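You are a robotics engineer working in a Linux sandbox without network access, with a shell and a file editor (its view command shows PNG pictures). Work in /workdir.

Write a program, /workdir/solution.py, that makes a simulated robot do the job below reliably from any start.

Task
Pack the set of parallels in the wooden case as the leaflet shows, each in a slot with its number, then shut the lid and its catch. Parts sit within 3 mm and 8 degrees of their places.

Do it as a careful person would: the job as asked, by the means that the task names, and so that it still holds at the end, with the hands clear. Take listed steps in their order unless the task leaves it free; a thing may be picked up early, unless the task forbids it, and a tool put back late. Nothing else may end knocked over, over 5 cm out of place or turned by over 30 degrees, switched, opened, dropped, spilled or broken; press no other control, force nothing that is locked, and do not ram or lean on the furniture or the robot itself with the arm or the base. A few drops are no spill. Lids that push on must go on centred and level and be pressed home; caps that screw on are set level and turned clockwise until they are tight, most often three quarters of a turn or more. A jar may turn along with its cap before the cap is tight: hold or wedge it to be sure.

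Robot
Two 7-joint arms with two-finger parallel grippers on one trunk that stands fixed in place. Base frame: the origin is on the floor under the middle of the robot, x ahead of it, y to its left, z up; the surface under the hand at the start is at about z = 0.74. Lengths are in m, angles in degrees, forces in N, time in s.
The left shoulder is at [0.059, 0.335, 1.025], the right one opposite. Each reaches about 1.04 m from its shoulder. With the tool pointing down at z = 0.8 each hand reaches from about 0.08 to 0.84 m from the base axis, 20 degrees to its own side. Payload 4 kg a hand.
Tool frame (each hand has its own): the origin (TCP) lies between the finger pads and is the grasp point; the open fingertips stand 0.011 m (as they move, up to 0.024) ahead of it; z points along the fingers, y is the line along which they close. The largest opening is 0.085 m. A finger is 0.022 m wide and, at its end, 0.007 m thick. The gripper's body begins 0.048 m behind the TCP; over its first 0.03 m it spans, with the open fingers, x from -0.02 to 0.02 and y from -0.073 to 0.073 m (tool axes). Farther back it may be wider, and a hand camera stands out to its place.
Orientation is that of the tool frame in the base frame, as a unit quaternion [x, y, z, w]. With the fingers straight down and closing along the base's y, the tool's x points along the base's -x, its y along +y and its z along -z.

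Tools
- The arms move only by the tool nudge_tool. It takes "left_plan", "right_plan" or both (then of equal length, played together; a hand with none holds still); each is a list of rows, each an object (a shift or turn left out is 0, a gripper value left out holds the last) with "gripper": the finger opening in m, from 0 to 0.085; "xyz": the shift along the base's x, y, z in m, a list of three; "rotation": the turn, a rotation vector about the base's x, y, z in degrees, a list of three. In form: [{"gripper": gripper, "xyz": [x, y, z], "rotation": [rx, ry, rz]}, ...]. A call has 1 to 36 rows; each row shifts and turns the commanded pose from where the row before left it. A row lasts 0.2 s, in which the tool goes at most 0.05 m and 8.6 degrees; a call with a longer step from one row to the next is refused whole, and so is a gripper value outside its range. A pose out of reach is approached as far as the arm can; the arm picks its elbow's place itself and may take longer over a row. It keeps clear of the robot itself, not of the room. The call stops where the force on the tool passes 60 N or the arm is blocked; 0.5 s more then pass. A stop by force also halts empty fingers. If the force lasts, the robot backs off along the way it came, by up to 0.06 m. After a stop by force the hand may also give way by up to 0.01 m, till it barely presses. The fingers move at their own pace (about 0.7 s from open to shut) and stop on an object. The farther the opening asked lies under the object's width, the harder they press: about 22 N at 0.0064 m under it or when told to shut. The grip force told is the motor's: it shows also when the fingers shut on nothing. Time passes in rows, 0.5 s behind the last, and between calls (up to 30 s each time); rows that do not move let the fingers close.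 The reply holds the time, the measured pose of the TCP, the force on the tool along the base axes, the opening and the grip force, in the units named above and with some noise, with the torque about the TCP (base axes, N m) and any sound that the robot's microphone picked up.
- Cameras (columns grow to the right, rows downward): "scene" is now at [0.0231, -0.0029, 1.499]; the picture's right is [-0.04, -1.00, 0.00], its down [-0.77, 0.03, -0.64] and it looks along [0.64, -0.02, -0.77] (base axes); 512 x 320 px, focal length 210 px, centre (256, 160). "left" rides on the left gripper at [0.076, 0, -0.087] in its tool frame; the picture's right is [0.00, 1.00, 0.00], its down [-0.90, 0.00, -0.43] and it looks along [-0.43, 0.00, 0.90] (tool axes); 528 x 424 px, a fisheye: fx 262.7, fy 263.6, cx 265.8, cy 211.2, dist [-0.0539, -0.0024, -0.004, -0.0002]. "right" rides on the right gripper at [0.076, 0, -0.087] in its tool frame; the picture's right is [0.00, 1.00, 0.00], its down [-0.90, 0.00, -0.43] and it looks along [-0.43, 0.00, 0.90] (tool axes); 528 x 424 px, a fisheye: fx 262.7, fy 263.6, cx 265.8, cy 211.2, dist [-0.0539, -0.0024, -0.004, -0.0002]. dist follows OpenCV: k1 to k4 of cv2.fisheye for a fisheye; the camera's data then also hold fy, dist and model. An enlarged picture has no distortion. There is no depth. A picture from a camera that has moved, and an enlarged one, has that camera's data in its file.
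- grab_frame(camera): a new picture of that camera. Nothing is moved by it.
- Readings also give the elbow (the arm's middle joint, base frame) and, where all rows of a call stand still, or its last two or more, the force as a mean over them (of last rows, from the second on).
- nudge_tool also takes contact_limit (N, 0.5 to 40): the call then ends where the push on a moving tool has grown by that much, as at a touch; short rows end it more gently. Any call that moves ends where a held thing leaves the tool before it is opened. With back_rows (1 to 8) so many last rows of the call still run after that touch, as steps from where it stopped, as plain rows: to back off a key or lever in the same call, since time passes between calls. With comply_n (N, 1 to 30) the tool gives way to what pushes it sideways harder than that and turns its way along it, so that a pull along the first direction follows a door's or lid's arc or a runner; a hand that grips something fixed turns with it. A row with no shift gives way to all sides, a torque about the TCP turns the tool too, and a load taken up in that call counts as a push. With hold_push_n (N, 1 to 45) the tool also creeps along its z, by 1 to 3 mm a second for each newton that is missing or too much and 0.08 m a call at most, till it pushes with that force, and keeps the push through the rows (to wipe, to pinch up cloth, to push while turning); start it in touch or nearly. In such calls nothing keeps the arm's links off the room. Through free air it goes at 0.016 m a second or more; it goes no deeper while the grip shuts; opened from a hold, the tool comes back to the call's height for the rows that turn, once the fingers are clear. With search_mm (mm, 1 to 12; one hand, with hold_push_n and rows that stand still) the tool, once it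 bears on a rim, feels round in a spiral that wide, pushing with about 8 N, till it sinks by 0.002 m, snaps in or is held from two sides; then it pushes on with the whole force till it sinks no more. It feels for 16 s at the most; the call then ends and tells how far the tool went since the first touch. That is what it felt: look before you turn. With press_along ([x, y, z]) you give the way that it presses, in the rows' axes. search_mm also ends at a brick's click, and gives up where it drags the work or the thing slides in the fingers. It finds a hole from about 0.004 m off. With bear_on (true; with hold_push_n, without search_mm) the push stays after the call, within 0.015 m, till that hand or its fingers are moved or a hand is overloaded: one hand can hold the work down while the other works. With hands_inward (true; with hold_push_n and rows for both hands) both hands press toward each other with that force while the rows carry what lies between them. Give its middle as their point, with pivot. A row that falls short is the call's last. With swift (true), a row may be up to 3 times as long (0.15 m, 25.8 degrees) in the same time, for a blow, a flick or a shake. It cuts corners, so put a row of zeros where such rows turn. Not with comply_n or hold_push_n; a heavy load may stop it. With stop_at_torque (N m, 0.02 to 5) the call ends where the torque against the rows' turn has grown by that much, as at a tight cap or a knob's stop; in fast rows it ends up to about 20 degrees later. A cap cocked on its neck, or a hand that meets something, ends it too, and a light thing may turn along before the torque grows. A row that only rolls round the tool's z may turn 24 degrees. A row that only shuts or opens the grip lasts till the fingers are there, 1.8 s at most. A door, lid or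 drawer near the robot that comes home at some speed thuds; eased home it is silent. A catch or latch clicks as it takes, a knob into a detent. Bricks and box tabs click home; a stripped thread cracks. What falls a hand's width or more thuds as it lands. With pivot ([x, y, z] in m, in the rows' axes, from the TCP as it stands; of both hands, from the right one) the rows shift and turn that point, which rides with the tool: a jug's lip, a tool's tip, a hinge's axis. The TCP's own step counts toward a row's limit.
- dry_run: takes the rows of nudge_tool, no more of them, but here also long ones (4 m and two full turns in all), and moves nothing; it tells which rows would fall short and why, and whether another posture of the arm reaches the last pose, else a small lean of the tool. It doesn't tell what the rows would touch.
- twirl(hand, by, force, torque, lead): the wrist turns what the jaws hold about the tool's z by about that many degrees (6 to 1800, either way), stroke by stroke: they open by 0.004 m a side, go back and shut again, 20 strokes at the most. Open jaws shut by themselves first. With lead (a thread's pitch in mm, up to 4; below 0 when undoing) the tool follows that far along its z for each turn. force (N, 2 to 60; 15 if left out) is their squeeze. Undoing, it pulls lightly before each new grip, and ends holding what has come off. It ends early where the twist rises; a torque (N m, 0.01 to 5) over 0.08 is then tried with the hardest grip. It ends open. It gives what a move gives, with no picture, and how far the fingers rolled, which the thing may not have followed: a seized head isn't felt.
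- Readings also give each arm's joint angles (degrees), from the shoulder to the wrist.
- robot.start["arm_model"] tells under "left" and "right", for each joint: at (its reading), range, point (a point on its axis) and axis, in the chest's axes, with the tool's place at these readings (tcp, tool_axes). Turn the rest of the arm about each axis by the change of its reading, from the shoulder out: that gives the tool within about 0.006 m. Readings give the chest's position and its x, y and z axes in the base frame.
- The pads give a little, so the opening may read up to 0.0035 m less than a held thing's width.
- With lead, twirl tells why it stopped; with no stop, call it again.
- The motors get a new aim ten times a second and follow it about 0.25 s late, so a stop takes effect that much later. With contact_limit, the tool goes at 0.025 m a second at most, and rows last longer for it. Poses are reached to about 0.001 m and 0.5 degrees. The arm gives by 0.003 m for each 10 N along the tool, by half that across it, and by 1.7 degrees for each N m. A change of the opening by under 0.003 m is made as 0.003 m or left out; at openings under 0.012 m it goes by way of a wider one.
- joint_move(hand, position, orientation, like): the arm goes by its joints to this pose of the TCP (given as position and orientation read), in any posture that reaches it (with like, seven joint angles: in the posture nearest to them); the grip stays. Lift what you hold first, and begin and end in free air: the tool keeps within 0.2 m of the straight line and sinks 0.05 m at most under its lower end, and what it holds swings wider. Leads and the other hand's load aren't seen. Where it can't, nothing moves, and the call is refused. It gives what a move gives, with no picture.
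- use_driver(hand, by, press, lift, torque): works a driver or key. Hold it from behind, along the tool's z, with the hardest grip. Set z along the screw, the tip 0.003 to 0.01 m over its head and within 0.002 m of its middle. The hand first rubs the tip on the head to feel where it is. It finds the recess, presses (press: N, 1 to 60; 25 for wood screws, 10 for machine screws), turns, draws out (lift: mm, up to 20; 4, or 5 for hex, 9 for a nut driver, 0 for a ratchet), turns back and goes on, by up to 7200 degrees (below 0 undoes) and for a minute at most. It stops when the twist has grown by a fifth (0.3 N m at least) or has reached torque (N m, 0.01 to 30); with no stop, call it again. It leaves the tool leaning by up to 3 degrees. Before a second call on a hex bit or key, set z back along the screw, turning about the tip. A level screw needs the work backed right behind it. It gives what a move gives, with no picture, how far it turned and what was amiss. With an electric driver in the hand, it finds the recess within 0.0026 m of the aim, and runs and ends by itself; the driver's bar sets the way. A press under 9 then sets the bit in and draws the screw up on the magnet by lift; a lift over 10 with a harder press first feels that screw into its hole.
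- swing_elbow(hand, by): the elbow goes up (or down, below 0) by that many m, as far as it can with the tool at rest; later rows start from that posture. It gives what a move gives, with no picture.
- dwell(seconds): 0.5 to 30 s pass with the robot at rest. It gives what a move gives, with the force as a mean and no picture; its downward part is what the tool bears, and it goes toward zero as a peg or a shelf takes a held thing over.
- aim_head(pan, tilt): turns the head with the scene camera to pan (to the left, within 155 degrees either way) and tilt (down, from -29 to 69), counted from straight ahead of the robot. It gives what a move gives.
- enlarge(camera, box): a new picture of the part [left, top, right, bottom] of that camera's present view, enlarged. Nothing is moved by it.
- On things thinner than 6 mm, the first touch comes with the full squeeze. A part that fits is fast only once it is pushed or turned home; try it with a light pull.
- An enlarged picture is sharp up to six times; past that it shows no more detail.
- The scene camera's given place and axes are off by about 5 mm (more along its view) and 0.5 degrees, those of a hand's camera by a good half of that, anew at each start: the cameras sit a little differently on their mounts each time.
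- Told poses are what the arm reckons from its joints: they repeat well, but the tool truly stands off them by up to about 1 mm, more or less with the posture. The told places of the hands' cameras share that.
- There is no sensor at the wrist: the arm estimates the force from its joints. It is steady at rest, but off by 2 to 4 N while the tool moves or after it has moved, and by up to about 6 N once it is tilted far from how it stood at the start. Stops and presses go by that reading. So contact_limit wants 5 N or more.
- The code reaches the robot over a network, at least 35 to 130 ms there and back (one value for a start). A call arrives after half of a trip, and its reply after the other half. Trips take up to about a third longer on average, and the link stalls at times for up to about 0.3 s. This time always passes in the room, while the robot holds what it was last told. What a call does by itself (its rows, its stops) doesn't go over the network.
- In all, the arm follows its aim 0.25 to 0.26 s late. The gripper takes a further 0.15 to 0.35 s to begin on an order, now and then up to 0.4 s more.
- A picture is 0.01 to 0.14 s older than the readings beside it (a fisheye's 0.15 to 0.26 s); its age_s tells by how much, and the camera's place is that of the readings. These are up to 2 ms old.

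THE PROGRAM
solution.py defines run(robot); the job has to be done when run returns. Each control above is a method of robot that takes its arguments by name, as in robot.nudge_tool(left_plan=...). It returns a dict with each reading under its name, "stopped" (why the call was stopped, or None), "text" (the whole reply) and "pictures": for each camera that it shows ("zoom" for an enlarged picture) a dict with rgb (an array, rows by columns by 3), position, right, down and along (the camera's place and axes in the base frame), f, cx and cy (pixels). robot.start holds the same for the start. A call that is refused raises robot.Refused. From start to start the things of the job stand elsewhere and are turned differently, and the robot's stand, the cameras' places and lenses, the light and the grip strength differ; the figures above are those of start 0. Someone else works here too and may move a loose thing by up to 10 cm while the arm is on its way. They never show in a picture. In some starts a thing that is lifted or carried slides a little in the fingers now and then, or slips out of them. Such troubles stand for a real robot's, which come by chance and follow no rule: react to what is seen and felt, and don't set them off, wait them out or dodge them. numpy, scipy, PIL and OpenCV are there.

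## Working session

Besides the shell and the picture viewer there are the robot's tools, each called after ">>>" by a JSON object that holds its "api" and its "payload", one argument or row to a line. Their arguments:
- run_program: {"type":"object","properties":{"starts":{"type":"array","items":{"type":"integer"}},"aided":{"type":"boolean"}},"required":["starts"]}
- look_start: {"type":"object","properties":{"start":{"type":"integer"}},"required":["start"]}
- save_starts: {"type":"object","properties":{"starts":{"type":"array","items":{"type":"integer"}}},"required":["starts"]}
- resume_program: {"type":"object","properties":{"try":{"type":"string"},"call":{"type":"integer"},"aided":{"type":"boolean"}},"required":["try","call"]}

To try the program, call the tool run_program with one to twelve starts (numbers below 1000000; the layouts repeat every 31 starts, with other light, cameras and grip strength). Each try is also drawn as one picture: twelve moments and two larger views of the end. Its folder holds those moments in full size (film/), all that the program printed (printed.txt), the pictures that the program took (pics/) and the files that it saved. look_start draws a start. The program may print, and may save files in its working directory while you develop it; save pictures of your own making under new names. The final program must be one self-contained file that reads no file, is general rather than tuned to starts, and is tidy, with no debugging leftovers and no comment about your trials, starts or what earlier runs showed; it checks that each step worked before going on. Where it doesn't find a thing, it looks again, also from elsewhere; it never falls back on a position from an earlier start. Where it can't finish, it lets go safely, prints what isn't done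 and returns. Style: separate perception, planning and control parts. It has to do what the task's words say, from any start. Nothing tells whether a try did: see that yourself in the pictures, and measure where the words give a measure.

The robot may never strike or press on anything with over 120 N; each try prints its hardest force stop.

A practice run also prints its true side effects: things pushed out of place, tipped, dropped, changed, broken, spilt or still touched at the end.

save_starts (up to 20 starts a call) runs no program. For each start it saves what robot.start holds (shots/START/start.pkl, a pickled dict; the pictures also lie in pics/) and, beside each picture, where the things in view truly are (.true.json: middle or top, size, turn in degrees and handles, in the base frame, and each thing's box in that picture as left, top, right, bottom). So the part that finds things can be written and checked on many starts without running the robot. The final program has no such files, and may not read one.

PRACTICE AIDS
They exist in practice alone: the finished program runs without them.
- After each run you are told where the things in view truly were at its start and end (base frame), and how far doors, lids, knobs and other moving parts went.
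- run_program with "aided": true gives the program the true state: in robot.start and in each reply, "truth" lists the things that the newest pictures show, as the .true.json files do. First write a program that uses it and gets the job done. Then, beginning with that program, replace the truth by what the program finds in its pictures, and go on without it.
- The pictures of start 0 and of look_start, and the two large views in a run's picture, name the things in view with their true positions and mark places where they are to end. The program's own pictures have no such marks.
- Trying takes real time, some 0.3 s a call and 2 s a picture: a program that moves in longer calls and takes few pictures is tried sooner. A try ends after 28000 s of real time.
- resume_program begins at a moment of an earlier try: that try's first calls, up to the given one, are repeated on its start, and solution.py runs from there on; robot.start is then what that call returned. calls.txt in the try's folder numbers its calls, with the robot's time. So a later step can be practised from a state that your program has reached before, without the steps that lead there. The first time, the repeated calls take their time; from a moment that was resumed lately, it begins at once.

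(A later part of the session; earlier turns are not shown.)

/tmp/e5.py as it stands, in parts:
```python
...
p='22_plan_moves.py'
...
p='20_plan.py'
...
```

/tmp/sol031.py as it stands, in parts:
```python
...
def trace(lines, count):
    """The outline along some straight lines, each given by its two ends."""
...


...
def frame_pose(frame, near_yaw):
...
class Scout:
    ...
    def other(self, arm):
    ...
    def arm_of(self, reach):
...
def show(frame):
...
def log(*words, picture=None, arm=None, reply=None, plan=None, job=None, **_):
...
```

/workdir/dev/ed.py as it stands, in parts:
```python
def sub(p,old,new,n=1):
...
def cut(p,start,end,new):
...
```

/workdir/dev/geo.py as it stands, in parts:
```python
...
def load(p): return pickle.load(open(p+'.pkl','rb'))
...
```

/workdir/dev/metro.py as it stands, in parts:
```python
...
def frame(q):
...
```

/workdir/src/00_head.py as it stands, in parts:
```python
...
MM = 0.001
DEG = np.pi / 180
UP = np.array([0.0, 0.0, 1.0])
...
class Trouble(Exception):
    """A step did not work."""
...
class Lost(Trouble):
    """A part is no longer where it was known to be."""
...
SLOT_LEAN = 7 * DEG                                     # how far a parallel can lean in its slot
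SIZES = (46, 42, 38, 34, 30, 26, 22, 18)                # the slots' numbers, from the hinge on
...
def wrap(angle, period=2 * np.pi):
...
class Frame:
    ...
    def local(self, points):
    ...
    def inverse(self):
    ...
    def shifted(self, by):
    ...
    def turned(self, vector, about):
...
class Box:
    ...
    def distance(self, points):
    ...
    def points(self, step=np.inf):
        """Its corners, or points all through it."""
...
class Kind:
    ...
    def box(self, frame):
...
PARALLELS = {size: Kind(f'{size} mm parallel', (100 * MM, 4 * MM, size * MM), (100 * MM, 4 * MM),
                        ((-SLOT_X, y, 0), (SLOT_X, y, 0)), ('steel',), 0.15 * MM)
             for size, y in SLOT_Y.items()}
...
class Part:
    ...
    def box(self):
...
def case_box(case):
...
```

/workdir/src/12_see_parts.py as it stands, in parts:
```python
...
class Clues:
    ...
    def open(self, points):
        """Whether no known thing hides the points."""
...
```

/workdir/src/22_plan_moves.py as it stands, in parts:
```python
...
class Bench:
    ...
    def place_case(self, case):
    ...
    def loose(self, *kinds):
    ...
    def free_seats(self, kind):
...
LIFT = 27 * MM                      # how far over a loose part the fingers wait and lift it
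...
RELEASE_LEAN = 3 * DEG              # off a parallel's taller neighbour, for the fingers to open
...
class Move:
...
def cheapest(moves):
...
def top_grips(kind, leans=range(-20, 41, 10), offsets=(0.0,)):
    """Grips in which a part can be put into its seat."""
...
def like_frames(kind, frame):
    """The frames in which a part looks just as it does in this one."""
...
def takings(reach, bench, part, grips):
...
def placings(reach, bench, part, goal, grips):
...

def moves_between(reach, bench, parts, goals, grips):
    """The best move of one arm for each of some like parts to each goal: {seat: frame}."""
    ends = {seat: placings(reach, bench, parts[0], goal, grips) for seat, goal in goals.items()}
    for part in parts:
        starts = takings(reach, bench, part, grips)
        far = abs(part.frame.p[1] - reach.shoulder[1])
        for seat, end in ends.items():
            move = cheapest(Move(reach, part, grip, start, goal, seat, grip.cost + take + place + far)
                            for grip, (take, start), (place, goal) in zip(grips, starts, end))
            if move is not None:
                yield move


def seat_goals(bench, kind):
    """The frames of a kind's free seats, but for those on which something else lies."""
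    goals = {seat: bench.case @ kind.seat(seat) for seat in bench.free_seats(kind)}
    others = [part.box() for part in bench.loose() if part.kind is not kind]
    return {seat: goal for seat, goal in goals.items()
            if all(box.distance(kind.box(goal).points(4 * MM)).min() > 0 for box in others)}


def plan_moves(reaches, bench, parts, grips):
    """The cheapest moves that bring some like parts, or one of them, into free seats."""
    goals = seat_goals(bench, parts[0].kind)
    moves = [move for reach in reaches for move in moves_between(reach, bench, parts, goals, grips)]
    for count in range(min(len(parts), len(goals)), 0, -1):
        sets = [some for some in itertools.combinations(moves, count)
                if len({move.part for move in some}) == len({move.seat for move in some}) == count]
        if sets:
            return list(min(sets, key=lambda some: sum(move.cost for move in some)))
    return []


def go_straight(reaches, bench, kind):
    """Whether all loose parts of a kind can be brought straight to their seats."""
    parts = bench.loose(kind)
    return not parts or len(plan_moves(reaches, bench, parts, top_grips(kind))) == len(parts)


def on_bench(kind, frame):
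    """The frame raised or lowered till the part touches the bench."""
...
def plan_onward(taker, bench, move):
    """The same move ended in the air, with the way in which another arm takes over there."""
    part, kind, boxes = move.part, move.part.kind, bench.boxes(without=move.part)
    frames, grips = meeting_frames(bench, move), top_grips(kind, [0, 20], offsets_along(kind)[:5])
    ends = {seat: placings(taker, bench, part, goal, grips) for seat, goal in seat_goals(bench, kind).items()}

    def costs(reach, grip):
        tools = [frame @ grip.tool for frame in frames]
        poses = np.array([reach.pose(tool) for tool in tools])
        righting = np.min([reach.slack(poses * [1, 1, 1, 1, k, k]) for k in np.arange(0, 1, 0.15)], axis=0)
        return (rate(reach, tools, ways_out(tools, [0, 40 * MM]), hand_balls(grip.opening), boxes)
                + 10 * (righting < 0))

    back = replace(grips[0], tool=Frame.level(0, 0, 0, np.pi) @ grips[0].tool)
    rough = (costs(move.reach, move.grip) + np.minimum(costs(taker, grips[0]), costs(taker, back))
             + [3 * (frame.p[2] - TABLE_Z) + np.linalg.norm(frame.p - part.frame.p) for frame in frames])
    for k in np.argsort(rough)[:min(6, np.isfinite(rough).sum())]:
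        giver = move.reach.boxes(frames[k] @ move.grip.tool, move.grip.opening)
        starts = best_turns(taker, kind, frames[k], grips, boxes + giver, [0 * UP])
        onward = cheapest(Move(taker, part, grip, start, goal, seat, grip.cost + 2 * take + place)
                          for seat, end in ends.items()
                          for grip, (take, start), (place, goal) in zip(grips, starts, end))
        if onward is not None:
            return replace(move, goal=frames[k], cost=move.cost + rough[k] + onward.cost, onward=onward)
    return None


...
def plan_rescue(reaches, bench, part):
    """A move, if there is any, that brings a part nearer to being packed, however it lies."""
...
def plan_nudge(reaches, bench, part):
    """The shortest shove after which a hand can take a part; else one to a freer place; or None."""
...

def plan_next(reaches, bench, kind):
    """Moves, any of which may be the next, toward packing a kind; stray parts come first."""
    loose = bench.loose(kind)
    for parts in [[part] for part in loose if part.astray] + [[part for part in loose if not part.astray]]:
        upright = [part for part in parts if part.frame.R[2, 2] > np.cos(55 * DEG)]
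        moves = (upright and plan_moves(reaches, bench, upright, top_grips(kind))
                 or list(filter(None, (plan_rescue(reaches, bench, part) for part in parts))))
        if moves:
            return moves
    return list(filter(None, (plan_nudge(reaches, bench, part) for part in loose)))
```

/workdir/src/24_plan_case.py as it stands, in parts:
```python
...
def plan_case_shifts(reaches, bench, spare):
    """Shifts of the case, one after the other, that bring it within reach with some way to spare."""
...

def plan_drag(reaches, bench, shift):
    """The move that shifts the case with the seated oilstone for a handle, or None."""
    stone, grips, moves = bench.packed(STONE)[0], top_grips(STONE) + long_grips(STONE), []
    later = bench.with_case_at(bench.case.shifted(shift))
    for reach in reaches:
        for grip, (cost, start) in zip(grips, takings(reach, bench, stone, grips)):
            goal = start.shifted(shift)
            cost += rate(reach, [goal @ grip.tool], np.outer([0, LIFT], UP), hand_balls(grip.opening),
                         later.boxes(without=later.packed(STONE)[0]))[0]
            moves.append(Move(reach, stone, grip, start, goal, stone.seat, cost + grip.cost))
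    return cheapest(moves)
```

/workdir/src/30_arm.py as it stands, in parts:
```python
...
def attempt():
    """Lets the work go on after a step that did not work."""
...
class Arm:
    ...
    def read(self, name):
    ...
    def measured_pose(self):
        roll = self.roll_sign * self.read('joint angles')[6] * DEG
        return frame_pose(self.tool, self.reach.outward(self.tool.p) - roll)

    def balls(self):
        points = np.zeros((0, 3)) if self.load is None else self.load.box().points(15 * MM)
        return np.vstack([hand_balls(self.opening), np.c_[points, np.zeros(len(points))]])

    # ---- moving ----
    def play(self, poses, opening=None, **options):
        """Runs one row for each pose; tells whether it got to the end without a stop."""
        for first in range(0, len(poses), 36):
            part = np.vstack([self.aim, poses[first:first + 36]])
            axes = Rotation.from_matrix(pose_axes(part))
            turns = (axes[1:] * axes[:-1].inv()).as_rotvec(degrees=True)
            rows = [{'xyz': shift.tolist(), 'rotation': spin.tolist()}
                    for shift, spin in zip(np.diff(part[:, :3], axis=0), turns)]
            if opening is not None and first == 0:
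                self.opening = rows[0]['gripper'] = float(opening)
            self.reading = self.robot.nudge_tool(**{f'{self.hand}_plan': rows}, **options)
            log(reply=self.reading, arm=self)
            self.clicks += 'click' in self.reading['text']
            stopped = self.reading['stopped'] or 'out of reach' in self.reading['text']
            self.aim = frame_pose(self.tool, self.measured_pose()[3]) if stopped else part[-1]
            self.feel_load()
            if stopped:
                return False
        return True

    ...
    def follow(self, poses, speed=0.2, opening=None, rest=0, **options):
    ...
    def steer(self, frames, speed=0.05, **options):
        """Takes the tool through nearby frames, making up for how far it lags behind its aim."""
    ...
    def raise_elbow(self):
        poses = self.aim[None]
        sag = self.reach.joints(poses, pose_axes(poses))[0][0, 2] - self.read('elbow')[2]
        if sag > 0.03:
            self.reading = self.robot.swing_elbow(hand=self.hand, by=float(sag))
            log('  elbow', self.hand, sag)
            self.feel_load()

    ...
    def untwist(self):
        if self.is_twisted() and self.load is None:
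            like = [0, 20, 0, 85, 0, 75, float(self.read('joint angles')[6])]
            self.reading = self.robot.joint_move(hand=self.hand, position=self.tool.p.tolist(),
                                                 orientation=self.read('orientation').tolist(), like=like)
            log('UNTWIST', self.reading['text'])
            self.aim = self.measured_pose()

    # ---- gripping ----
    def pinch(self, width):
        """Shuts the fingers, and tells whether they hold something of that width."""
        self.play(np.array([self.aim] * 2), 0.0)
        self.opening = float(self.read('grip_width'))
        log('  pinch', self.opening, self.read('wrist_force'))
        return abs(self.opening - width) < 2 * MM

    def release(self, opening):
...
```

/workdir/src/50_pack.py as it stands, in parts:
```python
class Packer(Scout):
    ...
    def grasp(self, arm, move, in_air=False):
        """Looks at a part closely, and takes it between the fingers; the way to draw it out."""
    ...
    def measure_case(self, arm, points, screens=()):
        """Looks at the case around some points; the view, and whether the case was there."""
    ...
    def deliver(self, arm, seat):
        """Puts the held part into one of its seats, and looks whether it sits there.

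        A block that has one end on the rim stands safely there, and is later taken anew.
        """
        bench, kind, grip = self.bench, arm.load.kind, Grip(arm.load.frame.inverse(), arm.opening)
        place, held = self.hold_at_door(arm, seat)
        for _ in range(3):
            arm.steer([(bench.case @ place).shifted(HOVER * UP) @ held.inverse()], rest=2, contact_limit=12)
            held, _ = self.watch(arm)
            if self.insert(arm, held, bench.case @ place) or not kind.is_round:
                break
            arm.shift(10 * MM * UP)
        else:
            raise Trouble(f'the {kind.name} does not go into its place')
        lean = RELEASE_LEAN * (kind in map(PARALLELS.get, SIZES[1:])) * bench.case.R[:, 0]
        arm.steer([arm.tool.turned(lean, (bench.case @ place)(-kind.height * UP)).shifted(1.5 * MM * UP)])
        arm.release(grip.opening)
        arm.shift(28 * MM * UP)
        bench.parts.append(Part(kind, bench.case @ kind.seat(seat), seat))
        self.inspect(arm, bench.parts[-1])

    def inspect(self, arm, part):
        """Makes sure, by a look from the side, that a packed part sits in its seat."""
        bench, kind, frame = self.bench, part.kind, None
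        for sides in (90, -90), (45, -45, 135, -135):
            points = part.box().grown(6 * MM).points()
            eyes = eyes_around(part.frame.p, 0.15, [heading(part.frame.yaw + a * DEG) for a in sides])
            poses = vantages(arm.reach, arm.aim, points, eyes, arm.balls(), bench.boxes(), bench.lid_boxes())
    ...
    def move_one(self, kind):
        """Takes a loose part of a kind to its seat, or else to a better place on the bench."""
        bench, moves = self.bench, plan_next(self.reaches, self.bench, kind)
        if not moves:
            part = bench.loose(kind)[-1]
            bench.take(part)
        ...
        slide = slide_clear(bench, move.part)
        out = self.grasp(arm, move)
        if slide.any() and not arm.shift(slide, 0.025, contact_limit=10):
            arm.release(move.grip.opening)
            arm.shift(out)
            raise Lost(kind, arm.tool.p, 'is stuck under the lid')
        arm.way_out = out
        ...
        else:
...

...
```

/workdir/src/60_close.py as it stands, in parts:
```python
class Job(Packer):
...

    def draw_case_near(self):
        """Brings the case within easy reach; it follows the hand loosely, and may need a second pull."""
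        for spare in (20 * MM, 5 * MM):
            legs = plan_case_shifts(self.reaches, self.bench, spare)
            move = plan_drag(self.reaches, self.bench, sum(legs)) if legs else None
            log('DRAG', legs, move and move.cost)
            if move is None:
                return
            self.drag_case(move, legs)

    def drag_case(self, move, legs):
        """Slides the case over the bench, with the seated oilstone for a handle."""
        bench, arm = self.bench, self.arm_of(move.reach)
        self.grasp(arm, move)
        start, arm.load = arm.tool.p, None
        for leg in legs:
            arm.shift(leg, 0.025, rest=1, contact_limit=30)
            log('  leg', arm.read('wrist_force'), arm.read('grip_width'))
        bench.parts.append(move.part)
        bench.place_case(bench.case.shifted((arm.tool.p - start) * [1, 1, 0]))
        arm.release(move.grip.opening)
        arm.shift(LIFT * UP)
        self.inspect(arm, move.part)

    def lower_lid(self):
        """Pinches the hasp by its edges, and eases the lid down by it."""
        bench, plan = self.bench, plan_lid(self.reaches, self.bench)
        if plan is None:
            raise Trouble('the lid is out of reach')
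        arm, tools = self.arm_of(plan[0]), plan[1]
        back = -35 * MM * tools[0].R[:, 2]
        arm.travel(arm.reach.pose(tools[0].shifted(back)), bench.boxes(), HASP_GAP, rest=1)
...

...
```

```bash
cd /workdir && cp -r src old_src_033 && cat > /tmp/fix.py <<'EOF'
exec(open('/workdir/dev/ed.py').read())
# ---- refused calls
sub('30_arm.py','''    # ---- moving ----
    def play''','''    # ---- moving ----
    def order(self, control, **arguments):
        """Calls one of the robot's controls, and keeps the reading."""
        try:
            self.reading = getattr(self.robot, control)(**arguments)
        except self.robot.Refused as refusal:
            raise Trouble(f'a move of the {self.hand} arm was refused ({refusal})')

    def play''')
sub('30_arm.py',"self.reading = self.robot.nudge_tool(**{f'{self.hand}_plan': rows}, **options)","self.order('nudge_tool', **{f'{self.hand}_plan': rows}, **options)")
sub('30_arm.py',"self.reading = self.robot.swing_elbow(hand=self.hand, by=float(sag))","self.order('swing_elbow', hand=self.hand, by=float(sag))")
cut('30_arm.py','''            self.reading = self.robot.joint_move''','''    # ---- gripping''','''            log('UNTWIST', self.hand, self.read('joint angles'))
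            with attempt():
                self.order('joint_move', hand=self.hand, position=self.tool.p.tolist(),
                           orientation=self.read('orientation').tolist(), like=like)
                self.aim = self.measured_pose()

''')
# ---- drag
cut('60_close.py','    def draw_case_near','    def lower_lid','''    def draw_case_near(self):
        """Brings the case within easy reach, taking a new hold if it has not come all the way."""
        for spare in np.array([20, 5, 5, 5]) * MM:
            legs = plan_case_shifts(self.reaches, self.bench, spare)
            move = plan_drag(self.reaches, self.bench, sum(legs)) if legs else None
            log('DRAG', legs, move and move.cost)
            if move is None:
                return
            self.drag_case(move, legs)

    def drag_case(self, move, legs):
        """Slides the case by the seated oilstone, a little at a time, for as long as it is seen to follow."""
        bench, arm, start = self.bench, self.arm_of(move.reach), self.bench.case
        self.grasp(arm, move)
        hold, arm.load, twist = start.inverse() @ arm.tool, None, 0.0
        bench.parts.append(move.part)
        for shift in drag_stages(legs):
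            before, tool = arm.tool.p, start.shifted(shift) @ hold
            free = arm.steer([tool.turned(twist * UP, tool.p)], 0.025, rest=1, contact_limit=25)
            bench.place_case(bench.case.shifted((arm.tool.p - before) * [1, 1, 0]))
            _, found = self.measure_case(arm, move.part.box().points())
            log('  leg', show(start.shifted(shift).inverse() @ bench.case), ((bench.case.local(arm.tool.p) - hold.p) / MM).round(1), round(twist / DEG, 1), arm.read('wrist_force'))
            if not (free and found and np.linalg.norm(bench.case.local(arm.tool.p) - hold.p) < 7 * MM):
                break
            twist = np.clip(twist + 0.6 * wrap(start.yaw - bench.case.yaw), -6 * DEG, 6 * DEG)
        arm.follow([frame_pose(bench.case @ hold, arm.aim[3])], 0.025)
        arm.release(move.grip.opening)
        arm.shift(LIFT * UP)
        self.inspect(arm, move.part)

''')
sub('24_plan_case.py','''def plan_drag(''','''def drag_stages(legs):
    """The shifts from its first place at which a dragged case is looked at."""
    steps = [np.tile(leg / count, (count, 1)) for leg in legs
             for count in [int(np.ceil(np.linalg.norm(leg) / (10 * MM)))] if count]
    return np.cumsum(np.vstack(steps), axis=0)


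def plan_drag(''')
# ---- covered seats
cut('22_plan_moves.py','def moves_between','def go_straight','''def moves_between(reach, bench, parts, goals, grips):
    """The best move of one arm for each of some like parts to each goal: {seat: frame}."""
    ends = {seat: placings(reach, bench, parts[0], goal, grips) for seat, goal in goals.items()}
    for part in parts:
        starts = takings(reach, bench, part, grips)
        for seat, end in ends.items():
            far = abs(part.frame.p[1] - reach.shoulder[1]) - 2 * stands_in(part, goals[seat])
            move = cheapest(Move(reach, part, grip, start, goal, seat, grip.cost + take + place + far)
                            for grip, (take, start), (place, goal) in zip(grips, starts, end))
            if move is not None:
                yield move


def stands_in(part, place):
    """Whether a part is down in a place, if only leaning."""
    offset = place.local(part.frame([0.0, 0.0, -part.kind.height])) + part.kind.height * UP
    return np.abs(offset).max() < 2.5 * MM and part.frame.R[2, 2] > np.cos(SLOT_LEAN + 2 * DEG)


def seat_goals(bench, part):
    """The frames of the free seats for a part, but for those on which something else lies."""
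    kind, others = part.kind, [other.box() for other in bench.loose() if other is not part]
    goals = {seat: bench.case @ kind.seat(seat) for seat in bench.free_seats(kind)}
    return {seat: goal for seat, goal in goals.items()
            if all(box.distance(kind.box(goal).points(4 * MM)).min() > 0 for box in others)}


def has_open_seat(reaches, bench, part):
    """Whether a hand could put a part into a seat, once it had it."""
    return any(np.isfinite(cost) for reach in reaches for goal in seat_goals(bench, part).values()
               for cost, _ in placings(reach, bench, part, goal, top_grips(part.kind)))


def plan_moves(reaches, bench, parts, grips):
    """The cheapest moves that bring some like parts, or one of them, into free seats."""
    goals = seat_goals(bench, parts[0])
    moves = [move for reach in reaches for move in moves_between(reach, bench, parts, goals, grips)]
    for count in range(min(len(parts), len(goals)), 0, -1):
        sets = [some for some in itertools.combinations(moves, count)
                if len({move.part for move in some}) == len({move.seat for move in some}) == count]
        if sets:
            return list(min(sets, key=lambda some: sum(move.cost for move in some)))
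    return []


''')
sub('22_plan_moves.py',"in seat_goals(bench, kind).items()}","in seat_goals(bench, part).items()}")
cut('22_plan_moves.py','def plan_next',None,'''def plan_next(reaches, bench, kind):
    """Moves, any of which may be the next, toward packing a kind.

    Whatever lies loose on the case comes first, and then the strays of that kind.
    """
    first = [part for part in bench.loose() if case_box(bench.case).distance(part.box().frame.p) < 0.03]
    rest = [part for part in bench.loose(kind) if part not in first]
    for parts in [[part] for part in first + rest if part.astray] + [[p for p in rest if not p.astray]]:
        upright = [part for part in parts if part.frame.R[2, 2] > np.cos(55 * DEG)]
        moves = (upright and plan_moves(reaches, bench, upright, top_grips(upright[0].kind))
                 or list(filter(None, (plan_rescue(reaches, bench, part) for part in parts))))
        if moves:
            return moves
    stuck = first + [part for part in rest if has_open_seat(reaches, bench, part)]
    return list(filter(None, (plan_nudge(reaches, bench, part) for part in stuck)))


''')
# ---- righting in place
sub('50_pack.py','''            raise Trouble(f'the {kind.name} does not go into its place')
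        lean = RELEASE_LEAN * (kind in map(PARALLELS.get, SIZES[1:])) * bench.case.R[:, 0]
        arm.steer([arm.tool.turned(lean, (bench.case @ place)(-kind.height * UP)).shifted(1.5 * MM * UP)])
        arm.release(grip.opening)
        arm.shift(28 * MM * UP)
        bench.parts.append(Part(kind, bench.case @ kind.seat(seat), seat))
        self.inspect(arm, bench.parts[-1])
''','''            raise Trouble(f'the {kind.name} does not go into its place')
        self.let_go(arm, arm.tool.shifted(1.5 * MM * UP), seat, grip.opening)

    def let_go(self, arm, tool, seat, opening):
        """Leaves the held part in a seat, with the tool about at a frame, and looks whether it sits there."""
        bench, kind = self.bench, arm.load.kind
        part = Part(kind, bench.case @ kind.seat(seat), seat)
        lean = RELEASE_LEAN * (kind in map(PARALLELS.get, SIZES[1:])) * bench.case.R[:, 0]
        arm.steer([tool.turned(lean, part.frame(-kind.height * UP))])
        arm.release(opening)
        arm.shift(28 * MM * UP)
        bench.parts.append(part)
        self.inspect(arm, part)
''')
sub('50_pack.py','''        """Puts the held part into one of its seats, and looks whether it sits there.
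''','''        """Puts the held part into one of its seats.
''')
sub('50_pack.py','''        out = self.grasp(arm, move)
        if slide.any()''','''        out = self.grasp(arm, move)
        if move.seat is not None and stands_in(move.part, move.goal):
            upright = min(like_frames(move.part.kind, move.goal), key=lambda like: -np.trace(like.R.T @ move.start.R))
            return self.let_go(arm, upright @ arm.load.frame.inverse(), move.seat, move.grip.opening)
        if slide.any()''')
sub('50_pack.py',"raise Lost(kind, arm.tool.p, 'is stuck under the lid')","raise Lost(move.part.kind, arm.tool.p, 'is stuck under the lid')")
EOF
python3 /tmp/fix.py; grep -n "def wrap" -A4 src/00_head.py; grep -n "class Part" -B1 -A14 src/*.py | head -40; grep -n "def case_box" -A5 src/*.py; grep -n "def turned" -A6 src/00_head.py; grep -n "def distance" -A8 src/00_head.py
```

```text
92:def wrap(angle, period=2 * np.pi):
93-    return (angle + period / 2) % period - period / 2
94-
95-
96-def turn(vector):
src/00_head.py-222-@dataclass(eq=False)
src/00_head.py:223:class Part:
src/00_head.py-224-    kind: Kind
src/00_head.py-225-    frame: Frame
src/00_head.py-226-    seat: int = None        # which of its kind's seats it is packed in
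src/00_head.py-227-    astray: bool = False    # whether it had to be searched for
src/00_head.py-228-
src/00_head.py-229-    def box(self):
src/00_head.py-230-        return self.kind.box(self.frame)
src/00_head.py-231-
src/00_head.py-232-
src/00_head.py-233-def case_box(case):
src/00_head.py-234-    return Box.spanning(case, np.r_[-CASE_HALF, -CASE_HEIGHT], np.r_[CASE_HALF, 0])
src/00_head.py-235-
src/00_head.py-236-
src/00_head.py-237-def lid_frame(case, angle):
src/00_head.py:233:def case_box(case):
src/00_head.py-234-    return Box.spanning(case, np.r_[-CASE_HALF, -CASE_HEIGHT], np.r_[CASE_HALF, 0])
src/00_head.py-235-
src/00_head.py-236-
src/00_head.py-237-def lid_frame(case, angle):
src/00_head.py-238-    """The lid opened by `angle`: origin on the hinge, axes like the case's when it is shut."""
147:    def turned(self, vector, about):
148-        spin = turn(vector)
149-        return Frame(about + spin @ (self.p - about), spin @ self.R)
150-
151-
152-@dataclass
153-class Box:
165:    def distance(self, points):
166-        d = np.abs(self.frame.local(points)) - self.half
167-        return np.linalg.norm(np.maximum(d, 0), axis=-1) + np.minimum(d.max(axis=-1), 0)
168-
169-    def entry(self, eye, ways):
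170-        """At what multiple of each way a sight line from the eye enters the box; infinite if never."""
171-        start, ways = self.frame.local(eye), ways @ self.frame.R + 1e-12
172-        near, far = (-start - np.sign(ways) * self.half) / ways, (np.sign(ways) * self.half - start) / ways
173-        near, far = np.maximum(near.max(axis=-1), 0), far.min(axis=-1)
```

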